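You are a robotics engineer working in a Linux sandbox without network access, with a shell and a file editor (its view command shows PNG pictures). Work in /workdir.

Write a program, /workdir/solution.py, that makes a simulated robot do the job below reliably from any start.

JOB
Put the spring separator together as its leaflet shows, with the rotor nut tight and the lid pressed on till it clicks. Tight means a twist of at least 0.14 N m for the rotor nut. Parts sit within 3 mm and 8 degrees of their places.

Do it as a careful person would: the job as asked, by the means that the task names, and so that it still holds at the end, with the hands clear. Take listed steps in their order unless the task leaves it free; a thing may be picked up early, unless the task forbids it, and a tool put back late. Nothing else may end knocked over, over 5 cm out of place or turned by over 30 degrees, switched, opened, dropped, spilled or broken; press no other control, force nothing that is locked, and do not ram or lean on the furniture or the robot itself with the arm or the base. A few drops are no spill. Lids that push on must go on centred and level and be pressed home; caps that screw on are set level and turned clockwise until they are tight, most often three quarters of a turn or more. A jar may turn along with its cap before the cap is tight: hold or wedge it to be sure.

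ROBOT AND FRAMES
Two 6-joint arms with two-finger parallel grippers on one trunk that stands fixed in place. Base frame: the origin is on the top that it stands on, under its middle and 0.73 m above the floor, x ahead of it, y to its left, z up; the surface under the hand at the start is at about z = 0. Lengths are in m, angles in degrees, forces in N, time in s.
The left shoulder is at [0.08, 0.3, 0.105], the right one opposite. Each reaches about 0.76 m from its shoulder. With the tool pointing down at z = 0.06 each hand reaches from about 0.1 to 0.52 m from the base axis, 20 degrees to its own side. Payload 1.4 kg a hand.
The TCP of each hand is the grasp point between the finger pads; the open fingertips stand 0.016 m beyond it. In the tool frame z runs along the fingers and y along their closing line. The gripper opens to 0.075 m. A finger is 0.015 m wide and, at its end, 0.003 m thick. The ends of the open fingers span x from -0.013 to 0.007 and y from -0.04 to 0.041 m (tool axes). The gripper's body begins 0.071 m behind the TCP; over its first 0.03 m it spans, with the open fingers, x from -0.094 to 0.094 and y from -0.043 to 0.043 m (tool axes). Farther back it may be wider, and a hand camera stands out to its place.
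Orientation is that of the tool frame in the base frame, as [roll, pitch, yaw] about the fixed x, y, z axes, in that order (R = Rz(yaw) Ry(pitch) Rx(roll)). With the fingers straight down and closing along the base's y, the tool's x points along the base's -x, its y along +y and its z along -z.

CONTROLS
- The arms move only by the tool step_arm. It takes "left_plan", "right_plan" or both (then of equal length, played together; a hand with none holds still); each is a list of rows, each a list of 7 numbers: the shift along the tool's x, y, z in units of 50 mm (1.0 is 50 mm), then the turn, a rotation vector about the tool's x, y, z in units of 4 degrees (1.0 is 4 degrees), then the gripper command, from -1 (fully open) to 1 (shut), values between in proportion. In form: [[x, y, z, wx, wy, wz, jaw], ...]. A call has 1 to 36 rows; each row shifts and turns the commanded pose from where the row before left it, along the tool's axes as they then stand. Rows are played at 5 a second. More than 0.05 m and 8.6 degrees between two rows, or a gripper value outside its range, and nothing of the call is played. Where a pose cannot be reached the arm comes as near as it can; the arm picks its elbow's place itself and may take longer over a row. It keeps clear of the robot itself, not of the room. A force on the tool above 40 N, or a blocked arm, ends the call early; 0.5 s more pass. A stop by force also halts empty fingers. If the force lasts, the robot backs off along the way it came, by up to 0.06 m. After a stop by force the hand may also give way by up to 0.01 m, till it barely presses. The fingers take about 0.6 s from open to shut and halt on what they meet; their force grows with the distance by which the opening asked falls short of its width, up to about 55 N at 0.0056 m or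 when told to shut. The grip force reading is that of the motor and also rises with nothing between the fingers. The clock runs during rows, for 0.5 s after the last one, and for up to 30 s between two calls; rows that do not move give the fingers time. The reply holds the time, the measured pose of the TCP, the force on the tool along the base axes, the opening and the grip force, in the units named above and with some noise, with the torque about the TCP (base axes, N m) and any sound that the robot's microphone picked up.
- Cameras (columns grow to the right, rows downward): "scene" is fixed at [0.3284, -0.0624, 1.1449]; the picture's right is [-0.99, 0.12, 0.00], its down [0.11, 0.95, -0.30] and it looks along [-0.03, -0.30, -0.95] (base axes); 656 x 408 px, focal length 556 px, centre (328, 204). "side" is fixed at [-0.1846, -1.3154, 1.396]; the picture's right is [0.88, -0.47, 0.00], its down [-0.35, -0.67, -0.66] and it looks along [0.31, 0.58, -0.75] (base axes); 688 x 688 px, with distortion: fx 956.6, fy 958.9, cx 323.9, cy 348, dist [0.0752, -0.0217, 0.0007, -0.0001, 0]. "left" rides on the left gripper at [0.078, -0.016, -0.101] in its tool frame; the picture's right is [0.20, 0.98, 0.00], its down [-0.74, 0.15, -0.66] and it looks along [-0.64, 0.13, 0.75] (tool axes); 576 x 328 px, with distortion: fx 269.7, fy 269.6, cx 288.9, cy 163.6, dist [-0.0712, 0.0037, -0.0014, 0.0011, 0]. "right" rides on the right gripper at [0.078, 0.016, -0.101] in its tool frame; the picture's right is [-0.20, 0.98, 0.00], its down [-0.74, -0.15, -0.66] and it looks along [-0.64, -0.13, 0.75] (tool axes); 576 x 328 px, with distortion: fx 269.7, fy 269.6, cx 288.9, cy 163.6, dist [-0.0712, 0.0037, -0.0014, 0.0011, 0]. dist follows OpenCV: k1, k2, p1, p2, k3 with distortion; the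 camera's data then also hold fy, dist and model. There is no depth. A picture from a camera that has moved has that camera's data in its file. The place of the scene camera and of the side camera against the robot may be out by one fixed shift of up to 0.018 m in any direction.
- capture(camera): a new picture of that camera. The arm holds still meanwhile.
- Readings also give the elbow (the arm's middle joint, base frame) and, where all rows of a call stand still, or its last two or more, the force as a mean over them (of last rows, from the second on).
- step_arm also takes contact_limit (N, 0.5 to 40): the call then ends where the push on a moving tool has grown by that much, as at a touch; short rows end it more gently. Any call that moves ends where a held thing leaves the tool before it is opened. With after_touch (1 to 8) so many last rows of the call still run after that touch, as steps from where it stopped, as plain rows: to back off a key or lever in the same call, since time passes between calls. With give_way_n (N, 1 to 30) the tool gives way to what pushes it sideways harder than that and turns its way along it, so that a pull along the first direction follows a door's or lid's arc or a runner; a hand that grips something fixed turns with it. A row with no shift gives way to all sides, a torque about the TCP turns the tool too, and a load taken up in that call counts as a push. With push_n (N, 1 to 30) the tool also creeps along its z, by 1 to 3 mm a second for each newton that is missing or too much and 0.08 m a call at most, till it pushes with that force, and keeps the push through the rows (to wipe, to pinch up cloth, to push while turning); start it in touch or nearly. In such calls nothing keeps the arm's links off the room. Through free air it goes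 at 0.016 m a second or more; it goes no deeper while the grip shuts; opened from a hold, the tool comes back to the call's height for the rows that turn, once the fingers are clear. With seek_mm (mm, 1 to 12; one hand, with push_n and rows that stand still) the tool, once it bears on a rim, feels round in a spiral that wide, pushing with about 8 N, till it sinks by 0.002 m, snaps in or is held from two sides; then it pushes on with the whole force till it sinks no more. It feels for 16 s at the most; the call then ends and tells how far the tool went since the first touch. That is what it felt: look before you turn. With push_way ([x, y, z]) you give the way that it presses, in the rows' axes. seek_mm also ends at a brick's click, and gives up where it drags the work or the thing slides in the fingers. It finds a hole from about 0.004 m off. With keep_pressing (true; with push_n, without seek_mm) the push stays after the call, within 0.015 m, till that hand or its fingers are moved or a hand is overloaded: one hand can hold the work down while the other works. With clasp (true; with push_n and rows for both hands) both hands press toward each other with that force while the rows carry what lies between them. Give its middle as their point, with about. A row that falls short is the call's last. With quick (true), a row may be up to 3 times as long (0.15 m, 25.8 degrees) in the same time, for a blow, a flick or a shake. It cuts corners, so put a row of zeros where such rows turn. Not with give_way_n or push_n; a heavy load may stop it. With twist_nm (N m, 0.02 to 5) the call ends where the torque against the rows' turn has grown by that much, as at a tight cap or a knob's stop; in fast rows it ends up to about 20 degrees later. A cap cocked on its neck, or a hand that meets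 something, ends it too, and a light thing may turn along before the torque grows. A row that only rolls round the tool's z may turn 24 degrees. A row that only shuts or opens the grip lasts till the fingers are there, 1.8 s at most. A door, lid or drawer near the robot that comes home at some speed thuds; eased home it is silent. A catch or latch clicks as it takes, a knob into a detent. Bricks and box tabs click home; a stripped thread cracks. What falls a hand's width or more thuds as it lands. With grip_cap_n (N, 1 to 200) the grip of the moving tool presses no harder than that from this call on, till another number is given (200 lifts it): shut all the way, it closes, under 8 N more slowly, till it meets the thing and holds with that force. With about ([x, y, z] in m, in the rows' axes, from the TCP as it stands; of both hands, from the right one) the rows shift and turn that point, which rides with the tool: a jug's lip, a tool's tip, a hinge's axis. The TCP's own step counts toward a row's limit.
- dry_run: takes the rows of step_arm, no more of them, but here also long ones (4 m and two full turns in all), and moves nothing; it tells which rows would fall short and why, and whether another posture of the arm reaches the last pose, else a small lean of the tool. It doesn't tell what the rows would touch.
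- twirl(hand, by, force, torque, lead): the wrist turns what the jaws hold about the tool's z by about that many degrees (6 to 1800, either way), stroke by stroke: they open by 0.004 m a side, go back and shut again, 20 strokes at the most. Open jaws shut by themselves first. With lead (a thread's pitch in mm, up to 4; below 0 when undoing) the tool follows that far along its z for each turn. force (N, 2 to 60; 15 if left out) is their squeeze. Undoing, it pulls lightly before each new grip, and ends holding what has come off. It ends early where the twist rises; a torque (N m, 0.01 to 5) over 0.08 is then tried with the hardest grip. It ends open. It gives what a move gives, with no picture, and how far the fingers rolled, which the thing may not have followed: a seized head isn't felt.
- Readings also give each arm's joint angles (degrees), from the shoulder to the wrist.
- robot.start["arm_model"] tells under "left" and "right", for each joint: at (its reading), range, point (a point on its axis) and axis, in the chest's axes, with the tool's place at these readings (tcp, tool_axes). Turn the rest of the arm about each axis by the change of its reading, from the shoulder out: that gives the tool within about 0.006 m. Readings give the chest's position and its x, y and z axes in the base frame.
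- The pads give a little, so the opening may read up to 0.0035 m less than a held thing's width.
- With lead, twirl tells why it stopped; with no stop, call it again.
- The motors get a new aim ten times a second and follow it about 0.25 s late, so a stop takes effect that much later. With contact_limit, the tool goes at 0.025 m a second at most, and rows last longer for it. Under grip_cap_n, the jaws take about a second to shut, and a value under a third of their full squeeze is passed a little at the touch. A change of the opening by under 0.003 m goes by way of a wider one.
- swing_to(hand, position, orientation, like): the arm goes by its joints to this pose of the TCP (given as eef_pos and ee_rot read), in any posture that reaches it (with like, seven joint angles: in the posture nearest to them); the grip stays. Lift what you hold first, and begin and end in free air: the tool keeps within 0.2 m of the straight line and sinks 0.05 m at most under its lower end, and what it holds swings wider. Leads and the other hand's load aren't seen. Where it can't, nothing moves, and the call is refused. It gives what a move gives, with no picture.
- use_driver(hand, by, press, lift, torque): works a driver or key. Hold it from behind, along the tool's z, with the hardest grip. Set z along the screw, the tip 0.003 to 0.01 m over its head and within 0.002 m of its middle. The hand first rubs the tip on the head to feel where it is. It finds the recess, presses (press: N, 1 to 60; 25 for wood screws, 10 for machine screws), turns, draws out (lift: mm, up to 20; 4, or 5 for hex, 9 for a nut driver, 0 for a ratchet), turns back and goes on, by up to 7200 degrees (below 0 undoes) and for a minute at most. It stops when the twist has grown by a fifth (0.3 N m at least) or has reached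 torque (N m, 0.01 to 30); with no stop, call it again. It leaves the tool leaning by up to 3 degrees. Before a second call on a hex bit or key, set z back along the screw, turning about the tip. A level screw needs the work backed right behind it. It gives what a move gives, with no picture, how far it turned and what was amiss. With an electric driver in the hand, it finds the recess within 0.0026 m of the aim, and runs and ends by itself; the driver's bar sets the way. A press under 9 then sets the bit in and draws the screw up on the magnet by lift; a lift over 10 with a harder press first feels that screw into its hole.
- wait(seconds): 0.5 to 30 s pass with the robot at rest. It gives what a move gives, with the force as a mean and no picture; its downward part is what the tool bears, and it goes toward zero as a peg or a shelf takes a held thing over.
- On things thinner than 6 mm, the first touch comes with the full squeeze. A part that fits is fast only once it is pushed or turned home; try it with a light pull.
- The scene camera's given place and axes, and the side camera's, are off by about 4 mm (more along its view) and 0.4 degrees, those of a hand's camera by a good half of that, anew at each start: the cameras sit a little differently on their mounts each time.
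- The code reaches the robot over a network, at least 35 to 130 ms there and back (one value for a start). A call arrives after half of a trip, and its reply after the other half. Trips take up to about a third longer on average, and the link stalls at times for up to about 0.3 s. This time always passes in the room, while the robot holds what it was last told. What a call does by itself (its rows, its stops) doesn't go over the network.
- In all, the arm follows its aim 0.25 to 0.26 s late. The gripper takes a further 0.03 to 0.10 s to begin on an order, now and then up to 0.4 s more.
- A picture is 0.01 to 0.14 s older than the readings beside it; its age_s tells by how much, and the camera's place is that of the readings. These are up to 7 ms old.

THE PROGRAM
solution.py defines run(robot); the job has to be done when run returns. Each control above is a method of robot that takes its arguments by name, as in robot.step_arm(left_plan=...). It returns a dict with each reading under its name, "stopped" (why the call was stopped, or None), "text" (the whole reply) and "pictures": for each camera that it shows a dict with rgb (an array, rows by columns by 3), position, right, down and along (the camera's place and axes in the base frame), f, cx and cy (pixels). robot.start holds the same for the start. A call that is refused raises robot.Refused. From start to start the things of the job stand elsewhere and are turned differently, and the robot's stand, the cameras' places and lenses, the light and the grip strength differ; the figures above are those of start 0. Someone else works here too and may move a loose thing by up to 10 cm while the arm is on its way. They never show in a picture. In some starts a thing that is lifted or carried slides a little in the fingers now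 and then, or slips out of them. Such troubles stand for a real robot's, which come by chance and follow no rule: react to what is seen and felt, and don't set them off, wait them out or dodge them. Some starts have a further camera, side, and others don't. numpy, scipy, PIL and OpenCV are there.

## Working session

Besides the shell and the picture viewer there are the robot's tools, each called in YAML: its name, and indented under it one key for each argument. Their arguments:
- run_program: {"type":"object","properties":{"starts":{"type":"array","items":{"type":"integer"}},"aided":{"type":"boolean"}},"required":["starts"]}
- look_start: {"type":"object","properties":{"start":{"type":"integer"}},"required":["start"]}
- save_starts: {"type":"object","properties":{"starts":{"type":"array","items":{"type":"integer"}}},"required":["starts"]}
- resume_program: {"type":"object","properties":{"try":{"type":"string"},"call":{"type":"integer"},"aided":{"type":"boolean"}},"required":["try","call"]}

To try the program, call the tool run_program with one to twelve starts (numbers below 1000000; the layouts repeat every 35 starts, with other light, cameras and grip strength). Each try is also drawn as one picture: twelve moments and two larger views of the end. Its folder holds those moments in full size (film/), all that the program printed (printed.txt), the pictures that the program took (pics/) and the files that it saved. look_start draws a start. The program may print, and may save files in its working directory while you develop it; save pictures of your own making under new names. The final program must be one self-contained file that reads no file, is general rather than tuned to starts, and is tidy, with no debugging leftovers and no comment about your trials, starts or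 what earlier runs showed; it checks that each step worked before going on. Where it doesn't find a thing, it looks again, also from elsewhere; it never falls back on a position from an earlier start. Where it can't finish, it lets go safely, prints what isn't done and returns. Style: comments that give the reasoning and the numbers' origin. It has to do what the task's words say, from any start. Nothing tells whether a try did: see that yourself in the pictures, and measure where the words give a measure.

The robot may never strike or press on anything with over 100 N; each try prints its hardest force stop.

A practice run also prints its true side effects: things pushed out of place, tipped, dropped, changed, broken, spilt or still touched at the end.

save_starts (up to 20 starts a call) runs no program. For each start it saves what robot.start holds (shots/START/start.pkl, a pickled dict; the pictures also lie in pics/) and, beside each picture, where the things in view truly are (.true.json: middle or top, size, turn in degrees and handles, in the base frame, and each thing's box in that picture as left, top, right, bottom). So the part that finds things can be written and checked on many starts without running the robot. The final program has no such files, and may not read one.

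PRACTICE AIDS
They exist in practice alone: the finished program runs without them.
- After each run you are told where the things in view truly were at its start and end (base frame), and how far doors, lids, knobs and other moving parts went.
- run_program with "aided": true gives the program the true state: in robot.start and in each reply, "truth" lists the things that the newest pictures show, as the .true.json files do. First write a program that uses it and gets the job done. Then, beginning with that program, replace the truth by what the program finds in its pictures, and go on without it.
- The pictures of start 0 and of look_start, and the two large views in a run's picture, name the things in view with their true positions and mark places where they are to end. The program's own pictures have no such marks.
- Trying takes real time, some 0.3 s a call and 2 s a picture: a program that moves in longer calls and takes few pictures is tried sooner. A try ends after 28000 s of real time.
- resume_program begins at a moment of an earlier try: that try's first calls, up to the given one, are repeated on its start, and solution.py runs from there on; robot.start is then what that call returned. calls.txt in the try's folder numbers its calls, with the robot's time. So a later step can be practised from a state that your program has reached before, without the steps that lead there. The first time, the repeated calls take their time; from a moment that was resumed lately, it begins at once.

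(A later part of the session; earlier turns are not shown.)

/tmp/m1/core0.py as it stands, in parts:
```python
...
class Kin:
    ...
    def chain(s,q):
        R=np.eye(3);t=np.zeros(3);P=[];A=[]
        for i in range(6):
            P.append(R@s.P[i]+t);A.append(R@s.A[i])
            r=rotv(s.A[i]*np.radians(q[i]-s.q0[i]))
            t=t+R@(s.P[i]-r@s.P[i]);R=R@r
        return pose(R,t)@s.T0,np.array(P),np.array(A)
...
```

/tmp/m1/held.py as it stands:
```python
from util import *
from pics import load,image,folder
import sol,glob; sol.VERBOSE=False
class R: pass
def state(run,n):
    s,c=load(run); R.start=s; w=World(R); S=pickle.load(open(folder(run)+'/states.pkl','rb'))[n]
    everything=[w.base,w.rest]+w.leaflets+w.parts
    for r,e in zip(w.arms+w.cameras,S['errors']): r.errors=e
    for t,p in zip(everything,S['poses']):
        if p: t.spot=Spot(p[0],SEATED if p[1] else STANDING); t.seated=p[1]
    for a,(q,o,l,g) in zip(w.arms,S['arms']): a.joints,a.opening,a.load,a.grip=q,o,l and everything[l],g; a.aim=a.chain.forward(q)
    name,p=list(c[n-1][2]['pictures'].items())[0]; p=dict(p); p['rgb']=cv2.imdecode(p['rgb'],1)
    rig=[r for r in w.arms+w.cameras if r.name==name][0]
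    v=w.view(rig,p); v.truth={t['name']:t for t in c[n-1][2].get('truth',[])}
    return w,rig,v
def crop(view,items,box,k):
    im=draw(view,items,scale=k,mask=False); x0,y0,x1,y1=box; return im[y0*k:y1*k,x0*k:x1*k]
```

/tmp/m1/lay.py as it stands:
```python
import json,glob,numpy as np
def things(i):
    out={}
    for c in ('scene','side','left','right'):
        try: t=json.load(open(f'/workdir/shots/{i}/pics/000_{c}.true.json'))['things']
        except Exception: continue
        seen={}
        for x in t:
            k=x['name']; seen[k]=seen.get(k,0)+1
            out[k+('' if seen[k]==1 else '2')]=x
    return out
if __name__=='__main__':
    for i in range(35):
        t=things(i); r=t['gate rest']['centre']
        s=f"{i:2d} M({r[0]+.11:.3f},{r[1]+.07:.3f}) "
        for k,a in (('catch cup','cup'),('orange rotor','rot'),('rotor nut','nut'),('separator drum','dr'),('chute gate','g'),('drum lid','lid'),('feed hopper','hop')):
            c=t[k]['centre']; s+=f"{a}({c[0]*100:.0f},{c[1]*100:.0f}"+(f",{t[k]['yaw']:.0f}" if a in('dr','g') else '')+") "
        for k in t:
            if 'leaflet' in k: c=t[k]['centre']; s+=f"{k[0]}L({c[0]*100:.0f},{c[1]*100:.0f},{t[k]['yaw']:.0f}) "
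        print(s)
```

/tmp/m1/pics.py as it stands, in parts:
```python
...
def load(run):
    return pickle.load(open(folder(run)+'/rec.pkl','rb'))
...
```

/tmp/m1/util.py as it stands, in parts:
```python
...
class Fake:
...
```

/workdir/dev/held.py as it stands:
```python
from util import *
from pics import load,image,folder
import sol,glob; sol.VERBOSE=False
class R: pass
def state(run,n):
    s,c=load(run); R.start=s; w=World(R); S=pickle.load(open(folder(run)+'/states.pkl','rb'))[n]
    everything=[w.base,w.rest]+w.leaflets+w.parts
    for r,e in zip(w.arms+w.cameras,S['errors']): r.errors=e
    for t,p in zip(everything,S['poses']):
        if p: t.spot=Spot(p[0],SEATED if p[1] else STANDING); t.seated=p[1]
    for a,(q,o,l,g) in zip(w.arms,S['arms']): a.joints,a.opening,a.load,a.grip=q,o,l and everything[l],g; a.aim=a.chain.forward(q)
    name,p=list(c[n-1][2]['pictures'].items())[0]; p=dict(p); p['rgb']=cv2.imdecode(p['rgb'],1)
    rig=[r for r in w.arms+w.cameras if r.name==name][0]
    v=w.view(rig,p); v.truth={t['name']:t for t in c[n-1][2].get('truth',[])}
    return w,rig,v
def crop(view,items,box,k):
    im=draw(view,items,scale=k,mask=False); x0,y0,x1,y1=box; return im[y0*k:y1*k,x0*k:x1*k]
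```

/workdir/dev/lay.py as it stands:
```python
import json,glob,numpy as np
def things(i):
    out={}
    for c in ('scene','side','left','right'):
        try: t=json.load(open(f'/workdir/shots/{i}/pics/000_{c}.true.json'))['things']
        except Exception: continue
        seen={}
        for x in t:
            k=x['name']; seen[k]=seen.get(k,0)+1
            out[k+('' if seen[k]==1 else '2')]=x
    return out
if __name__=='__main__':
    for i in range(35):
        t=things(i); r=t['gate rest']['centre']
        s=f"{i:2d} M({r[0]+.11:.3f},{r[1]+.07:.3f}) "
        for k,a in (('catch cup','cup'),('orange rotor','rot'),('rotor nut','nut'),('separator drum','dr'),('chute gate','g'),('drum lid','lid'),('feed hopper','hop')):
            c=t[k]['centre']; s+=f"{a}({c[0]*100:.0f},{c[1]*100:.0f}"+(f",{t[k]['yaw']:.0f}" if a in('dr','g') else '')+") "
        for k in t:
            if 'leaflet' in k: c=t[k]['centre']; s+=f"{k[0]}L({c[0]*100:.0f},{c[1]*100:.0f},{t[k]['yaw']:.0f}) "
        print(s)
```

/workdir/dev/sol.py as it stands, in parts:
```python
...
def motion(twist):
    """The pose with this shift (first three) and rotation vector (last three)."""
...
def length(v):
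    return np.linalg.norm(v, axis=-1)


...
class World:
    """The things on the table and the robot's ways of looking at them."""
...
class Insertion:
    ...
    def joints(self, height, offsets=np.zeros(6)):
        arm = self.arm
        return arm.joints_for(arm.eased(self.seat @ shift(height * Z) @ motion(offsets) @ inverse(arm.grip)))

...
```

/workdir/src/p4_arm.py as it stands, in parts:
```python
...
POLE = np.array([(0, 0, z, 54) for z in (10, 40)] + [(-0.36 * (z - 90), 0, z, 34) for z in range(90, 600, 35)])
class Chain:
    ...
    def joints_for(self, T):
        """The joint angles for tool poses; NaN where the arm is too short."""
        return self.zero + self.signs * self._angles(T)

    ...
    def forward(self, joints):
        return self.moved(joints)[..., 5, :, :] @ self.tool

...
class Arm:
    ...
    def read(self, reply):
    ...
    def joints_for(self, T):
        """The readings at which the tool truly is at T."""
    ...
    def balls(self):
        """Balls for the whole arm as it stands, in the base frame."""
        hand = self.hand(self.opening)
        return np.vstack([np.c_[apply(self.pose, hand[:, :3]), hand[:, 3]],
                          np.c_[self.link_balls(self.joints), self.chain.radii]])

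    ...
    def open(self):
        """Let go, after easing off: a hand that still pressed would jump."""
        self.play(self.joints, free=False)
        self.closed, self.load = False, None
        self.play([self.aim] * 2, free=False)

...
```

View /tmp/a.png

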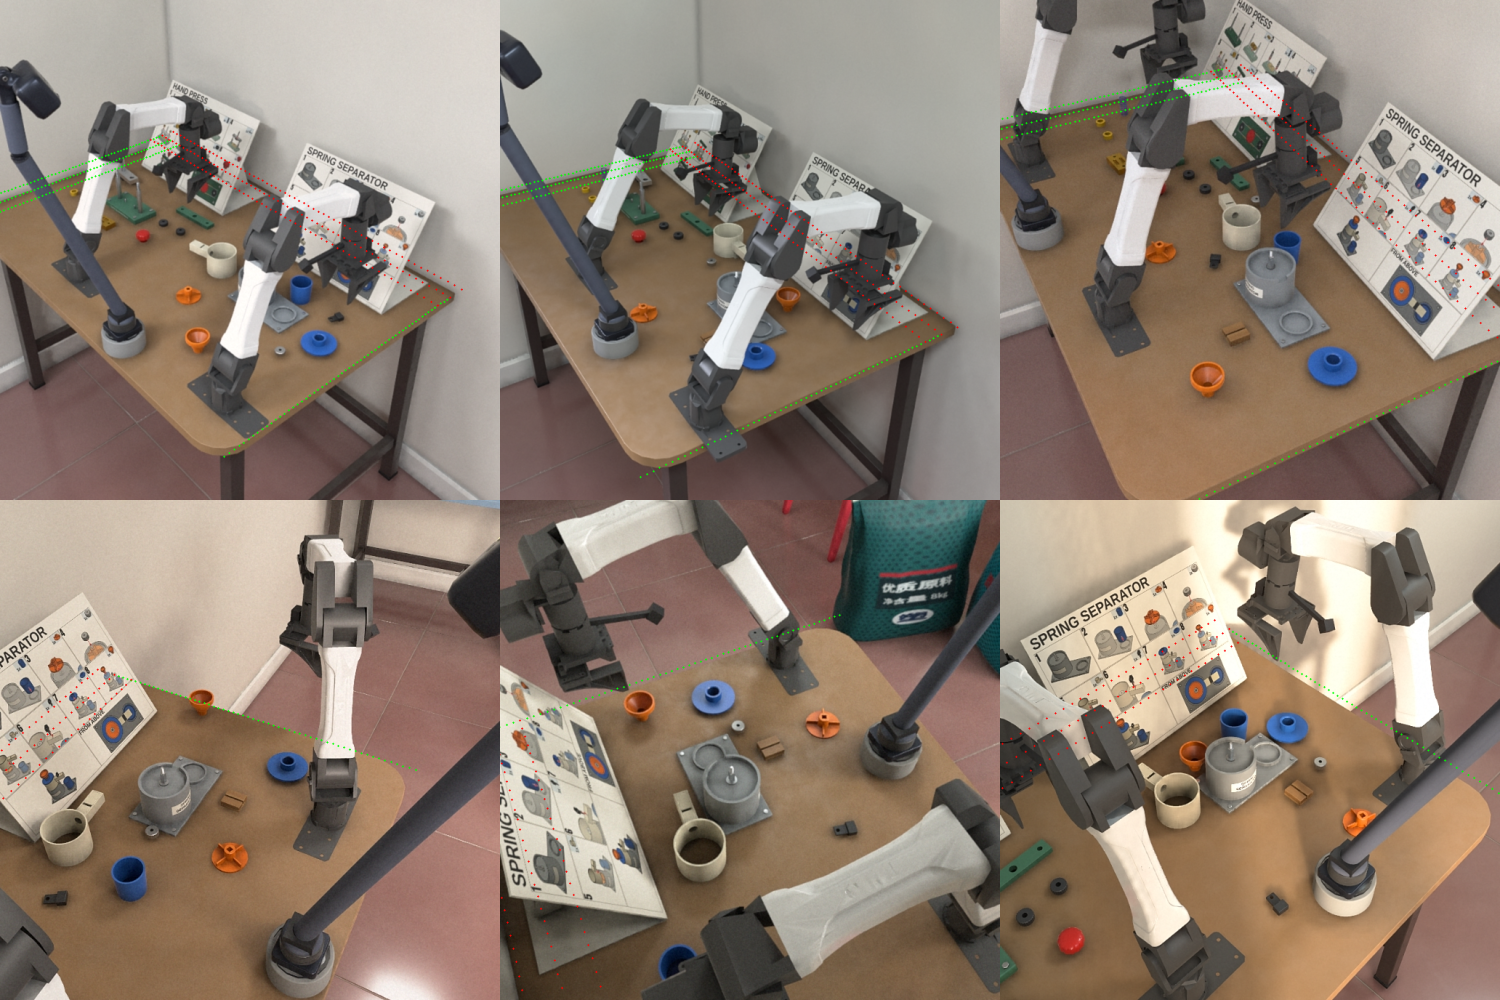

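```bash
cd /workdir; export OMP_NUM_THREADS=1 OPENBLAS_NUM_THREADS=1; cat > dev/t21.py <<'E'
from util import *
w=World(Fake(7)); a=w.arms[1]
j=np.array([-47.5,-27.3,104.2,80.9,67.8,-8.8]); a.joints=j
b=a.balls(); i=np.argsort(-(b[:,1]+b[:,3]))[:4]; print(b[i], (b[:,1]+b[:,3])[i], i, len(b))
E
cd dev; python3 t21.py; cd ..; grep -n "" runs/023_start3/log.txt | sed -n '140,256p' | grep -v "CKPT\|:\[\|:way" | sed 's/  */ /g; s/lag.*//' | cut -c1-130
```

```text
[[209.34 463.05 413.34  33.  ]
 [224.03 492.6  288.93   0.  ]
 [219.91 492.58 295.79   0.  ]
 [231.53 488.61 281.76   0.  ]] [496.05 492.6  492.58 488.61] [438 153 175 131] 439
140: rubbed [ 2.87 0.65 5.52 0.27 -0.09 -0.15] F [0.2 0.5 1.1] M [ 0.01 0.05 -0.04] 
141: twist 152 [ 2.33 1.12 4.89 0.38 -0.23 0.61] F [1.6 1.1 3.9] M [-0.14 -0.01 0.06] 
142: twist 128 [1.41 1.66 4.56 0.2 0.15 0.44] F [-1.8 -1.7 0.3] M [ 0.13 -0.03 0.06] 
143: twist 104 [ 0.96 1.27 4.41 0.3 -0.05 0.54] F [0.1 0.3 1.7] M [-0.02 0.07 0.09] 
144: twist 80 [0.38 1.48 4.48 0.3 0.14 0.82] F [-1. -0.8 1.9] M [-0.18 -0.05 0.13] 
145: twist 56 [-0.7 1.02 4.5 -0.01 0.26 0.16] F [-2.5 -5.4 -1.7] M [ 0.25 -0.13 0.11] 
146: twist 32 [-0.94 0.24 4.38 -0.13 0.47 0.41] F [-2.3 -3.6 -0.1] M [ 0.02 -0.13 0.08] 
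147: twist 8 [-0.79 -1.02 4.02 -0.27 0.45 0.29] F [-2.9 -3.7 -1.8] M [-0.01 -0.09 0.07] 
148:seated rotor nut [-0.79 -1.02 4.02 -0.27 0.45 0.29]
150: track gate rest share 0.21 merit 0.31 chi 1.9
151:look right base 0.57 h cup 0.71 rotor 0.62 r nut 0.59 gate 0.58 lid 0.69 opper 0.61
152:released rotor nut [-0.42 -0.4 4.75 -0.23 0.13 -0.02]
154:tighten 256 24 -1.0
156: twist 232 [ 2.78 -0.89 -0.42 -0.23 -0.51 0.66] F [ 0.3 -0.6 4.4] M [-0.47 0.42 0.06] 
157: twist 208 [ 1.78 -0.3 -0.15 -0.23 -0.38 0.74] F [2.1 1.8 3.2] M [0.01 0.24 0.09] 
158: twist 184 [ 2.14 0.65 -0.24 0.12 -0.43 0.55] F [3.6 2.9 2.2] M [-0.02 0.03 0.06] 
159: twist 160 [ 1.41 0.14 -0.37 0.16 -0.39 0.49] F [-3.6 -5.1 -0.1] M [ 0.16 -0.22 0.03] 
160: twist 136 [ 2.22 0.22 -0.2 0.03 -0.55 0.25] F [4. 5.4 4.2] M [-0.03 0.08 0.1 ] 
161: twist 112 [ 2. 0.44 -0.22 0.16 -0.28 0.17] F [0.6 1.2 2.2] M [-0.06 -0.16 0.08] 
162: twist 88 [ 1.68 0.65 -0.34 0.08 -0.08 0.57] F [2.2 1.9 3.6] M [-0.01 -0.16 0.07] 
163: twist 64 [ 1.61 0.57 -0.31 0.16 -0.1 0.24] F [7.5 6.3 5.5] M [-0.43 0.42 0.04] 
164: twist 40 [ 1.18 0.97 -0.19 0.03 -0.15 0.41] F [5.4 3.8 5.7] M [-0.04 -0.05 0.08] 
165: twist 232 [ 1.01 -0.63 1.33 -0.53 -0.35 0.97] F [2.1 3.8 4.1] M [-0.32 0.33 0.06] 
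166: twist 208 [ 0.84 -0.53 0.84 -0.31 -0.52 1.14] F [-1.6 -0.8 0.3] M [-0.09 0.08 0.08] 
167: twist 184 [ 0.78 -0.27 0.52 -0.14 -0.66 0.94] F [-4.1 -4.8 -0.7] M [-0.04 -0.02 0.06] 
168: twist 160 [ 1.02 -0.29 0.91 -0.13 -0.4 0.79] F [-5.1 -5.9 0.6] M [ 0.14 -0.16 0.08] 
169: twist 136 [ 1.46 -0.12 1.15 0.07 -0.35 0.84] F [2.9 5.1 4.8] M [ 0.06 -0.17 0.03] 
170: twist 112 [ 1.5 0.15 1.11 0.19 -0.16 0.77] F [0.9 2. 1.9] M [-0.05 -0.11 0.06] 
171: twist 88 [1.14 0.48 1.18 0.09 0.03 0.86] F [6.8 6.2 5.5] M [-0.06 0.1 0.11] 
172: twist 64 [0.98 0.63 0.92 0.06 0.03 0.74] F [1.7 1.1 2. ] M [-0.05 0.03 0.09] 
173: twist 40 [0.87 0.96 0.97 0.23 0.07 0.6 ] F [5.3 5.9 5.6] M [-0.43 0.21 0.06] 
174: twist 232 [ 0.48 -0.48 1.3 -0.34 -0.2 0.28] F [-2.1 -3.4 0.3] M [-0.27 0.13 0.05] 
175: twist 208 [ 0.23 0.04 1.13 -0.16 -0.06 0.16] F [-4.4 -5.1 0.2] M [ 0.24 -0.13 0.12] 
176: twist 184 [ 1.01 0.24 1.4 -0.49 -0.33 0.46] F [3.1 4.2 2. ] M [-0.1 0.1 0.08] 
177: twist 160 [-0.01 -0.04 1.28 -0.17 -0.09 0.19] F [-3.5 -5.6 -0.2] M [ 0.02 -0.25 0.06] 
178: twist 136 [-0.03 -0.29 1.2 -0.37 -0.06 0.33] F [-5.6 -5.9 -0.2] M [ 0.14 -0.15 0.04] 
179: twist 112 [ 0.39 -0.2 1.3 -0.16 -0.3 -0.03] F [-3.8 -2.4 0.4] M [-0.15 -0.04 -0.05] 
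180: twist 88 [ 0.69 0.34 1.02 -0.04 -0.41 0.28] F [-3.6 -2.7 0.3] M [ 0. -0.29 0.05] 
181: twist 64 [ 0.41 0.62 1.26 0.15 -0.21 0.25] F [6.2 7.4 5.1] M [-0.42 0.1 0.06] 
182: twist 40 [ 0.16 0.67 0.78 0.03 -0.16 0.41] F [0.9 1.8 2.5] M [ 0.03 -0.29 0.01] 
183: twist 232 [ 0.31 -0.74 2.48 -0.34 -0.13 0.78] F [ 0.4 0.5 -0.1] M [-0.44 0.3 0.05] 
184: twist 208 [ 0.85 -0.33 2.26 -0.34 -0.08 0.66] F [1.4 1.9 2.4] M [0.05 0.14 0.06] 
185: twist 184 [ 0.31 -0.63 2.07 -0.27 -0.05 0.66] F [-1.3 -2.1 0. ] M [0. 0.07 0.05] 
186: twist 160 [ 0.61 -0.32 1.93 -0.13 -0.3 0.69] F [-2.9 -2.6 0.5] M [ 0. -0.16 0.08] 
187: twist 136 [ 1.12 -0.19 2.1 -0.15 -0.65 0.55] F [3.4 5.3 5.6] M [-0.22 0.11 0.07] 
188: twist 112 [ 1.04 0.55 2.37 -0.14 -0.38 0.38] F [6.1 5. 5.4] M [-0.04 0.08 0.08] 
189: twist 88 [ 0.92 0.27 2.16 -0.14 -0.2 0.37] F [1.7 4.1 3.7] M [-0.02 -0.28 0.09] 
190: twist 64 [ 0.71 0.62 2.1 -0.05 -0.21 0.35] F [1. 0.5 3.6] M [ 0.11 -0.12 0.06] 
191: twist 40 [ 0.53 0.53 1.98 0.13 -0.25 0.61] F [1.3 2.3 3.7] M [-0.1 -0.09 0.03] 
192: twist 232 [ 0.67 -0.49 1.5 -0.34 -0.32 0.47] F [-3.4 -4.1 0.1] M [-0.25 0.04 0.07] 
193: twist 208 [ 0.61 -0.71 1.77 -0.34 -0.28 0.45] F [1.8 4.4 3.9] M [ 0.05 -0.17 0.03] 
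194: twist 184 [ 0.81 -0.71 1.8 -0.48 -0.44 0.45] F [-0.3 0.7 1.8] M [-0.21 0.17 0.04] 
195: twist 160 [ 1.22 -0.51 1.88 -0.35 -0.49 0.49] F [1. 1.7 2.2] M [-0.11 0.05 0.07] 
196: twist 136 [ 1.49 -0.31 1.83 -0.06 -0.45 0.34] F [3.4 6.4 5.3] M [-0.1 -0.3 0.01] 
197: twist 112 [ 1.34 -0.15 1.58 -0.24 -0.49 0.28] F [-1.3 0.5 1.7] M [ 0.09 -0.15 0.03] 
198: twist 88 [ 1.35 0.12 1.41 -0.15 -0.62 0.09] F [-4.5 -2.9 -0.2] M [-0.01 0.08 0.07] 
199: twist 64 [ 1.43 0.71 1.42 0.35 -0.41 0.17] F [4.1 6.6 5. ] M [-0.53 -0.04 0.08] 
200: twist 40 [ 0.82 0.92 1.35 0.23 -0.17 0.11] F [4.6 5.1 4.8] M [-0.23 -0.14 0.09] 
201: twist 232 [ 0.95 -0.52 1.55 -0.14 -0.51 0.36] F [-2.8 -2.5 -0.4] M [ 0.03 -0.19 0.06] 
202: twist 208 [ 1.32 -0.1 1.61 -0.04 -0.28 0.64] F [-2.6 -4.5 -0.3] M [ 0.04 -0.03 0.07] 
203: twist 184 [ 1.39 -0.64 1.56 -0.09 -0.33 0.25] F [2. 5.4 4. ] M [-0.02 -0.05 -0.02] 
204: twist 160 [ 1.63 -0.26 1.49 -0.03 -0.59 0.59] F [ 0.8 -0.3 2.5] M [0. 0. 0.06] 
205: twist 136 [ 1.37 -0.29 1.46 -0.16 -0.25 0.34] F [-3.2 -3.2 0. ] M [ 0.14 -0.17 0.08] 
206: twist 112 [ 1.5 0.14 1.65 -0.13 0.02 0.46] F [1.3 1.3 2.1] M [ 0.1 -0.1 0.08] 
207: twist 88 [ 1.46 0.76 1.65 0.07 -0.1 0.27] F [2.5 3.6 3.8] M [-0.37 0.11 0.09] 
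208: twist 64 [ 1.37 0.54 1.72 -0.04 -0.1 0.34] F [6.2 6.5 5.6] M [-0.19 0.08 0.11] 
209: twist 40 [-0.35 0.62 1.38 0.03 -0.26 0.61] F [7.5 5.3 5.1] M [-0.29 0.32 0.1 ] 
210: twist 232 [ 1.47 -0.83 1.14 -0.53 -0.53 0.76] F [1.9 1.9 2.7] M [-0.37 0.41 0.05] 
211: twist 208 [ 1.28 -0.12 0.87 -0.24 -0.47 0.34] F [-0.4 0.1 1.8] M [ 0.14 -0.01 0.09] 
212: twist 184 [ 0.78 -0.08 0.8 0.01 -0.23 0.25] F [-4.3 -6.3 0.2] M [ 0.09 -0.32 0.08] 
213: twist 160 [ 1.26 -0.21 0.88 -0.12 -0.59 0.89] F [-1.5 -0.1 0.1] M [-0.19 0.05 0.07] 
214: twist 136 [ 1.27 -0.05 0.77 -0.05 -0.15 0.54] F [-2.2 -1. 1.2] M [ 0.08 -0.21 0.09] 
215: twist 112 [ 1.71 0.44 0.97 0.06 -0.38 0.28] F [4.7 5.7 5.1] M [-0.33 0.11 0.06] 
216: twist 88 [ 1.55 0.6 0.89 0.27 -0.39 0.39] F [4.2 4.5 5. ] M [-0.42 0.18 0.06] 
217: twist 64 [ 1.2 0.8 0.87 0.16 -0.2 0.35] F [3.1 3.6 4.2] M [-0.06 -0.06 0.04] 
218: twist 40 [ 1. 0.86 0.73 -0.07 -0.25 0.41] F [5.6 6.2 5.2] M [-0.1 -0.02 0.03] 
219: twist 232 [-0.37 -0.61 1.54 -0.64 -0.12 0.49] F [-2.3 -3.1 0.8] M [-0.26 0.19 0.06] 
220: twist 208 [-0.13 -1.02 1.49 -0.35 -0.17 0.15] F [1.7 2.8 2.8] M [ 0.13 -0.09 0.05] 
221: twist 184 [ 0.33 -0.52 1.34 -0.28 -0.44 0.25] F [-2.4 -3.5 -0.2] M [0.01 0. 0.09] 
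222: twist 160 [ 0.16 -0.26 1.26 -0.06 -0.29 0.29] F [-3.6 -2.6 0. ] M [ 0.04 -0.21 0.08] 
223: twist 136 [ 0.68 -0.22 1.55 -0.05 -0.35 0.54] F [5. 7.1 5.5] M [-0.23 -0.28 0.04] 
224: twist 112 [ 0.89 0. 1.59 -0.02 -0.37 0.58] F [4. 6.4 5.4] M [-0.09 0.06 0.11] 
225: twist 88 [ 0.38 0.6 1.64 0.06 -0.1 0.37] F [5.1 4.9 4.6] M [-0.09 0.08 0.1 ] 
226: twist 64 [ 0.36 0.69 1.33 0.35 -0.11 0.15] F [5.7 5.8 5. ] M [-0.35 0.24 0.07] 
227: twist 40 [0.19 0.9 1.35 0.23 0.05 0.5 ] F [4.3 3.8 4.6] M [-0.23 0.11 0.07] 
228: twist 232 [ 0.52 -0.44 1.51 -0.64 0.07 0.8 ] F [1.2 0.5 1.9] M [-0.5 0.32 0.06] 
229: twist 208 [-0.1 -0.84 1.32 -0.63 0.01 0.76] F [1.6 2.2 2.5] M [-0.31 0.25 0.01] 
230: twist 184 [-0.06 -0.07 1.24 -0.47 -0.15 0.76] F [-3.7 -7. -0.7] M [0.14 0.06 0.1 ] 
231: twist 160 [ 0.01 -0.14 1.03 -0.15 -0.39 0.39] F [-3.3 -3.7 -0.7] M [-0.12 -0.07 0.05] 
232: twist 136 [ 0.24 0.06 1.02 -0.17 -0.55 0.35] F [-1.1 0. 1.4] M [ 0. -0.05 0.07] 
233: twist 112 [ 0.55 0.11 1.26 -0.04 -0.49 0.28] F [4.9 6.6 5.6] M [-0.24 0.02 0.06] 
234: twist 88 [ 0.22 0.41 1.1 -0.04 -0.5 0.59] F [2.1 1.6 1.8] M [0.02 0.05 0.08] 
235: twist 64 [ 0.14 0.69 1.19 0.35 -0.43 0.07] F [3.1 4.7 4.9] M [-0.21 0.06 0.03] 
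236: twist 40 [-0.01 0.77 1.04 0.23 -0.26 0.42] F [1.8 2.4 2. ] M [-0.27 -0.02 0.06] 
237: twist 232 [ 1.17 -0.89 1.45 -0.33 -0.15 1.18] F [2.4 2.8 3.2] M [-0.38 0.24 0.11] 
238: twist 208 [ 1.88 -0.35 1.03 -0.08 0.04 2.56] F [-3.7 -3.8 -0.7] M [0.02 0.06 0.34] 
239: twist 205 [ 2.42 -0.67 1.08 -0.16 -0.14 3.05] F [-1.4 -2. 1.2] M [-0.1 0.1 0.39] 
241:look right base 0.65 rest 0.51 rotor 0.62 r nut 0.58 drum 0.41
242:tightened [ 0.03 0.16 -0.54 -0.61 0.04 0.01]
244:errand drum 57
245:ERRAND left drum [156. 107.71 0. ] w 24 gap 40 down 0.99 t 14.0
248: track drum share 0.91 merit 0.21 chi 14.8
249:look left 
252:look left 
255:look left base 0.38
```

```bash
cd /workdir; export OMP_NUM_THREADS=1 OPENBLAS_NUM_THREADS=1; sed -n '240,262p' runs/023_start3/log.txt | cut -c1-100; cat dev/ov.py | head -30
```

```text
[249]
look right base 0.65  rest 0.51 rotor 0.62 r nut 0.58 drum 0.41
tightened [ 0.03  0.16 -0.54 -0.61  0.04  0.01]
CKPT 249
errand drum 57
ERRAND left drum [156.   107.71   0.  ] w 24 gap 40 down 0.99 t 14.0
way left 0.8 (4, np.float64(0.0), np.float64(32.0))
[251]
    track drum share 0.91 merit 0.21 chi 14.8
look left 
way left 0.8 (4, np.float64(0.0), np.float64(8.0))
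[253]
look left 
way left 4.2 (4, np.float64(0.0), np.float64(0.0))
[255]
look left base 0.38
way left 1.1 (4, np.float64(0.0), np.float64(0.0))
[257]
look left 
way left 0.3 (4, np.float64(0.0), np.float64(0.0))
[259]
look left 
way left 0.7 (4, np.float64(0.0), np.float64(0.0))
# ov.py RUN n [n...]: overlay of the models as they were before the look
from held import *
ims=[]
for n in map(int,sys.argv[2:]):
    w,rig,v=state(sys.argv[1],n)
    items=[(t.shape,v.from_base@t.pose) for t in w.things if t not in w.leaflets]+[(a.load.shape,v.from_base@a.pose@a.grip) for a in w.arms if a.load]
    ims.append(draw(v,items,scale=2 if len(sys.argv)<5 else 1,mask=False))
    print(n,[(k[-5:],(1000*np.array(t['centre'])).round().tolist(),t['yaw'],t['tilt']) for k,t in v.truth.items() if k.split()[-1] in('cup','rotor','drum','gate','lid','hopper') or k=='rotor nut'])
H=max(i.shape[0] for i in ims);W=max(i.shape[1] for i in ims); ims=[cv2.copyMakeBorder(i,0,H-i.shape[0],0,W-i.shape[1],0) for i in ims]
if len(ims)>2:
    ims+=[0*ims[0]]*(len(ims)%2); ims=[np.hstack(ims[i:i+2]) for i in range(0,len(ims),2)]
cv2.imwrite('/tmp/a.png',np.vstack(ims))
```

```bash
cd /workdir/dev; export OMP_NUM_THREADS=1 OPENBLAS_NUM_THREADS=1; python3 ov.py 23s3 249 251 255 266 | cut -c1-420
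```

```text
249 [('h cup', [299.0, -130.0, 34.0], 111.0, 0), ('rotor', [298.0, -32.0, 86.0], 180.0, 0), (' drum', [419.0, 175.0, 31.0], -91.0, 0), (' gate', [132.0, -139.0, 6.0], -16.0, 90), ('opper', [402.0, -96.0, 23.0], -55.0, 0), ('r nut', [298.0, -32.0, 106.0], 163.0, 0), ('m lid', [239.0, -206.0, 14.0], -153.0, 0)]
251 [('h cup', [299.0, -130.0, 34.0], 111.0, 0), ('rotor', [298.0, -32.0, 86.0], 180.0, 0), (' drum', [419.0, 175.0, 31.0], -91.0, 0), (' gate', [132.0, -139.0, 6.0], -16.0, 90), ('opper', [402.0, -96.0, 23.0], -55.0, 0), ('r nut', [298.0, -32.0, 106.0], 163.0, 0), ('m lid', [239.0, -206.0, 14.0], -153.0, 0)]
255 [('h cup', [299.0, -130.0, 34.0], 111.0, 0), ('rotor', [298.0, -32.0, 86.0], 180.0, 0), (' drum', [419.0, 175.0, 31.0], -91.0, 0), (' gate', [132.0, -139.0, 6.0], -16.0, 90), ('opper', [402.0, -96.0, 23.0], -55.0, 0), ('r nut', [298.0, -32.0, 106.0], 163.0, 0), ('m lid', [239.0, -206.0, 14.0], -153.0, 0)]
266 [('h cup', [299.0, -130.0, 34.0], 111.0, 0), ('rotor', [298.0, -32.0, 86.0], 180.0, 0), (' drum', [419.0, 175.0, 31.0], -91.0, 0), (' gate', [132.0, -139.0, 6.0], -16.0, 90), ('opper', [402.0, -96.0, 23.0], -55.0, 0), ('r nut', [298.0, -32.0, 106.0], 163.0, 0), ('m lid', [239.0, -206.0, 14.0], -153.0, 0)]
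```

View /tmp/a.png

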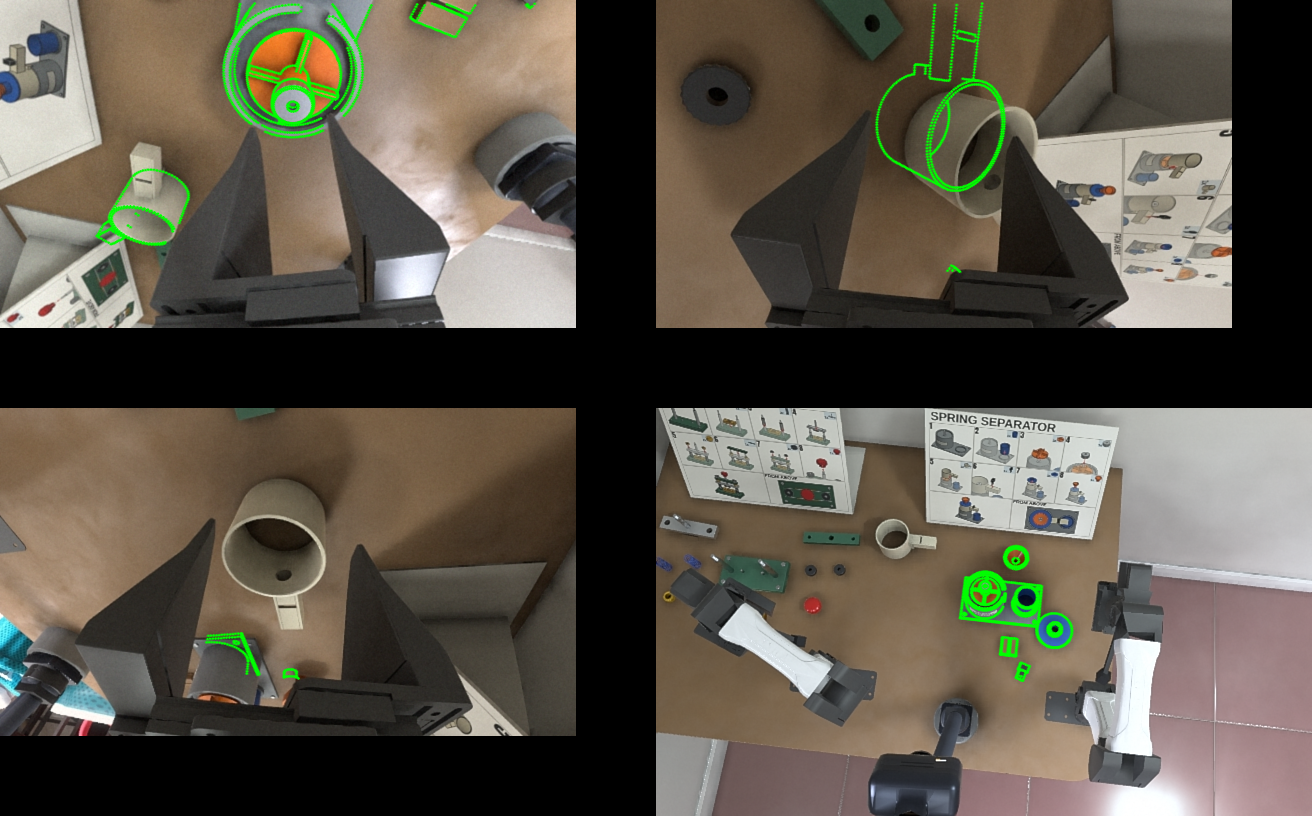

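```bash
cd /workdir/dev; export OMP_NUM_THREADS=1 OPENBLAS_NUM_THREADS=1; grep -n "drum" ../runs/023_start3/log.txt | head -30 | cut -c1-130; python3 - <<'E'
import pickle,numpy as np
S=pickle.load(open('/workdir/runs/023_start3/states.pkl','rb'))
last=None
for n in sorted(S):
    p=S[n]['poses'][7]
    s=None if not p else (np.round(p[0][:3,3]/4)*4).tolist()+[round(np.degrees(np.arctan2(p[0][1,0],p[0][0,0]))/5)*5]
    if s!=last and n<270: print(n,s)
    last=s
E
```

```text
5:search scene drum [0.57 0.17] [434. 223.   0.]
13:look side base 0.50 rotor 0.59 r nut 0.48 drum 0.54 lid 0.57 opper 0.57
23:look right base 0.58  rest 0.53 h cup 0.76 rotor 0.42 r nut 0.50 drum 0.62 lid 0.59
83:look right base 0.55 h cup 0.68 r nut 0.45 drum 0.64 opper 0.67
88:look right base 0.56 h cup 0.70 r nut 0.42 drum 0.60 opper 0.65
95:look right base 0.54 h cup 0.76 r nut 0.45 drum 0.61 opper 0.66
109:look right r nut 0.61 drum 0.47
112:    track drum share 0.20 merit 0.24 chi 10.2
117:look right base 0.60 rotor 0.65 drum 0.60 opper 0.65
124:look right base 0.54 rotor 0.53 drum 0.41
134:look right base 0.54 rotor 0.57 drum 0.40
241:look right base 0.65  rest 0.51 rotor 0.62 r nut 0.58 drum 0.41
244:errand drum 57
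245:ERRAND left drum [156.   107.71   0.  ] w 24 gap 40 down 0.99 t 14.0
248:    track drum share 0.91 merit 0.21 chi 14.8
273:search scene drum [0.65] [420. 214.   0.]
277:ERRAND right drum seat w 24 gap 40 down 0.79 t 427.0
280:look right base 0.52 drum 0.58 opper 0.48
282:ERRAND right drum seat w 24 gap 40 down 0.86 t 439.1
285:look right drum 0.65
294:search scene drum [0.63] [419. 206.   0.]
298:ERRAND right drum seat w 24 gap 40 down 0.87 t 460.1
301:look right base 0.52 drum 0.59 opper 0.52
303:ERRAND right drum seat w 24 gap 40 down 0.86 t 468.6
306:look right drum 0.61
310:  load drum merit 0.54 share 0.31 chi 5.2 off anchor [-0.74 -0.59 -0.42 -0.46  0.25 -0.08] open 23.5
314:  load drum merit 0.54 share 0.30 chi 5.7 off anchor [-0.68 -0.69 -0.26 -0.82  0.72  0.38] open 23.5
319:  load drum merit 0.55 share 0.30 chi 6.1 off anchor [-0.73 -0.67 -0.31 -0.9   0.63  0.39] open 23.5
327:seated drum [-0.45  0.16 -0.53 -0.07 -0.02 -0.07]
329:look right base 0.47 h cup 0.69 drum 0.63 opper 0.67
0 [432.0, 224.0, 0.0, 65]
6 [432.0, 220.0, 0.0, 50]
8 [424.0, 212.0, 0.0, 50]
10 [420.0, 212.0, 0.0, 50]
84 [420.0, 216.0, -0.0, 50]
253 None
267 [420.0, 212.0, 0.0, -90]
```

```bash
cd /workdir/dev; export OMP_NUM_THREADS=1 OPENBLAS_NUM_THREADS=1; cat t18.py | head -30; cat held.py | head -30; grep -n "" ../runs/023_start12/log.txt | sed -n '66,86p;120,132p' | grep -v "CKPT" | sed 's/  */ /g; s/lag.*//' | cut -c1-130; python3 lay.py | sed -n 13p
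```

```text
from util import *
import glob
for run in sorted(glob.glob('/workdir/runs/01[6-9]_start*')):
    start,calls=pickle.load(open(run+'/rec.pkl','rb'))
    import types
    try: w=World(types.SimpleNamespace(start=start))
    except Exception as e: print(run,e); continue
    last=None
    for i,c in enumerate(calls):
        if isinstance(c[2],dict) and any('out of reach' in k for k in c[2]):
            txt=[v for k,v in c[2].items() if 'out of reach' in k][0][:70]
            for a in w.arms: a.read(c[2])
            if last is not None and np.abs(last-w.arms[0].joints).max()<3: continue
            last=w.arms[0].joints
            A,B=w.arms[0].balls(),w.arms[1].balls()
            d=length(A[:,None,:3]-B[:,:3])-A[:,None,3]-B[:,3]; k=np.unravel_index(d.argmin(),d.shape)
            print(run[-11:],i,txt,w.arms[0].joints.round(),w.arms[1].joints.round(),'d %.0f'%d.min(),k[0]-len(A),k[1]-len(B),A[k[0]].round(),B[k[1]].round())
from util import *
from pics import load,image,folder
import sol,glob; sol.VERBOSE=False
class R: pass
def state(run,n):
    s,c=load(run); R.start=s; w=World(R); S=pickle.load(open(folder(run)+'/states.pkl','rb'))[n]
    everything=[w.base,w.rest]+w.leaflets+w.parts
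    for r,e in zip(w.arms+w.cameras,S['errors']): r.errors=e
    for t,p in zip(everything,S['poses']):
        if p: t.spot=Spot(p[0],SEATED if p[1] else STANDING); t.seated=p[1]
    for a,(q,o,l,g) in zip(w.arms,S['arms']): a.joints,a.opening,a.load,a.grip=q,o,l and everything[l],g; a.aim=a.chain.forward(q)
    name,p=list(c[n-1][2]['pictures'].items())[0]; p=dict(p); p['rgb']=cv2.imdecode(p['rgb'],1)
    rig=[r for r in w.arms+w.cameras if r.name==name][0]
    v=w.view(rig,p); v.truth={t['name']:t for t in c[n-1][2].get('truth',[])}
    return w,rig,v
def crop(view,items,box,k):
    im=draw(view,items,scale=k,mask=False); x0,y0,x1,y1=box; return im[y0*k:y1*k,x0*k:x1*k]
66:ERRAND right rotor seat w 20 gap 36 down 0.97 t 69.8
67:way right 0.6 (4, np.float64(8.0), np.float64(18.0))
68:[42]
69: track base share 0.22 merit 0.36 chi 14.5
70: track rotor share 0.97 merit 0.00 chi 58.0
71:look right r nut 0.69 drum 0.47
72:search right rotor [0.49] [323. 145. -0.]
73:SETBACK the rotor is not where it was
75:ERRAND right rotor seat w 20 gap 36 down 0.92 t 75.4
76:way right 0.8 (4, np.float64(0.0), np.float64(8.0))
77:[44]
78: track rotor share 0.96 merit 0.60 chi 76.5
79:look right rotor 0.60 drum 0.52
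80:SETBACK the rotor is not where it was
82:ERRAND right rotor seat w 20 gap 36 down 0.92 t 79.2
83:way right 0.8 (4, np.float64(0.0), np.float64(0.0))
84:[46]
85:look right rotor 0.65 drum 0.53
86:shut [ 0.33 0.71 0.64 -0.07 0.02 -0.1 ] 18.700000000000003 [ 0.49 0.4 0.35 -0.03 0.02 -0.01]
120:look right base 0.54 h cup 0.79 rotor 0.65 r nut 0.62 drum 0.46
121:released rotor [ 0.64 -0.05 -0.05 0.01 -0.46 0.06]
123:ERRAND right rotor nut seat w 24.2 gap 40.2 down 0.99 t 116.2
124:way right 0.2 (4, np.float64(8.0), np.float64(18.0))
125:[80]
126:look right base 0.36 rotor 0.64 drum 0.56 lid 0.53
127:SETBACK the rotor nut wants a second look
129:ERRAND right rotor nut seat w 24.2 gap 40.2 down 0.99 t 122.2
130:way right 0.8 (4, np.float64(0.0), np.float64(0.0))
131:[82]
132:look right base 0.54 rest 0.45 r nut 0.59 drum 0.64 gate 0.50 lid 0.64
12 M(0.298,-0.032) cup(38,-6) rot(26,12) nut(26,4) dr(41,7,-93) g(12,-10,-176) lid(15,1) hop(4,-14) sL(58,-7,-91) hL(58,54,-90) 
```

```bash
cd /workdir/dev; export OMP_NUM_THREADS=1 OPENBLAS_NUM_THREADS=1; cat > t22.py <<'E'
from util import *
import types
start,calls=pickle.load(open('/workdir/runs/023_start3/rec.pkl','rb'))
w=World(types.SimpleNamespace(start=start)); R,L=w.arms
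for i,c in enumerate(calls):
    if isinstance(c[2],dict) and any('out of reach' in k for k in c[2]):
        prev=[d[2] for d in calls[:i] if 'right_eef_pos' in d[2]][-1]
        for a in w.arms: a.read(prev)
        T=R.chain.forward(R.joints); rows=np.array(c[1]['right_plan']); print(len(rows), L.joints.round(), [v for k,v in c[2].items() if 'out of reach' in k])
        for r,row in enumerate(rows):
            T=T@motion(row[:6]*[50,50,50,4,4,4]); R.joints=R.chain.joints_for(T)
            A,B=R.balls(),L.balls()
            d=length(A[:,None,:3]-B[:,:3])-A[:,None,3]-B[:,3]; k=np.unravel_index(d.argmin(),d.shape)
            dp=length(A[:,None,:3]-POLE[:,:3])-A[:,None,3]-POLE[:,3]
            if r>16: print(r+1,R.joints.round(),'d %.0f'%d.min(),k[0]-len(A),k[1]-len(B),A[k[0]].round(),B[k[1]].round(),'pole %.0f'%dp.min())
print(len(R.chain.radii), R.chain.balls.round(), R.body.round())
E
python3 t22.py | cut -c1-260 | head -20
```

```text
24 [-70. -35. 115.  75.  90.  -0.] ['row 22 (row 22: the arm would meet the other arm; short by 0.005 m and 2.0 degrees)']
18 [ 73.  11.  92.  61.  86. -24.] d 108 -44 -14 [114.  87. 214.  15.] [ 23. 199. 285.  38.] pole 92
19 [ 77.  14.  92.  60.  85. -28.] d 85 -1 -13 [157. 115. 302.  33.] [ 15. 175. 320.  38.] pole 76
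20 [ 80.  16.  91.  60.  85. -33.] d 60 -1 -14 [134. 130. 287.  33.] [ 23. 199. 285.  38.] pole 60
21 [ 84.  19.  91.  59.  85. -38.] d 33 -1 -14 [110. 143. 271.  33.] [ 23. 199. 285.  38.] pole 44
22 [ 87.  22.  90.  58.  84. -42.] d 10 -1 -14 [ 84. 154. 255.  33.] [ 23. 199. 285.  38.] pole 30
23 [ 87.  22.  90.  58.  84. -42.] d 10 -1 -14 [ 84. 154. 255.  33.] [ 23. 199. 285.  38.] pole 30
24 [ 87.  22.  90.  58.  84. -42.] d 10 -1 -14 [ 84. 154. 255.  33.] [ 23. 199. 285.  38.] pole 30
22 [[  60. -300.   30.]
 [  60. -300.   70.]
 [  60. -300.  110.]
 [  80. -300.  105.]
 [  99. -300.  144.]
 [ 119. -299.  184.]
 [ 138. -299.  223.]
 [ 158. -299.  263.]
 [ 178. -299.  302.]
 [ 197. -299.  342.]
 [ 197. -299.  342.]
 [ 239. -299.  344.]
```

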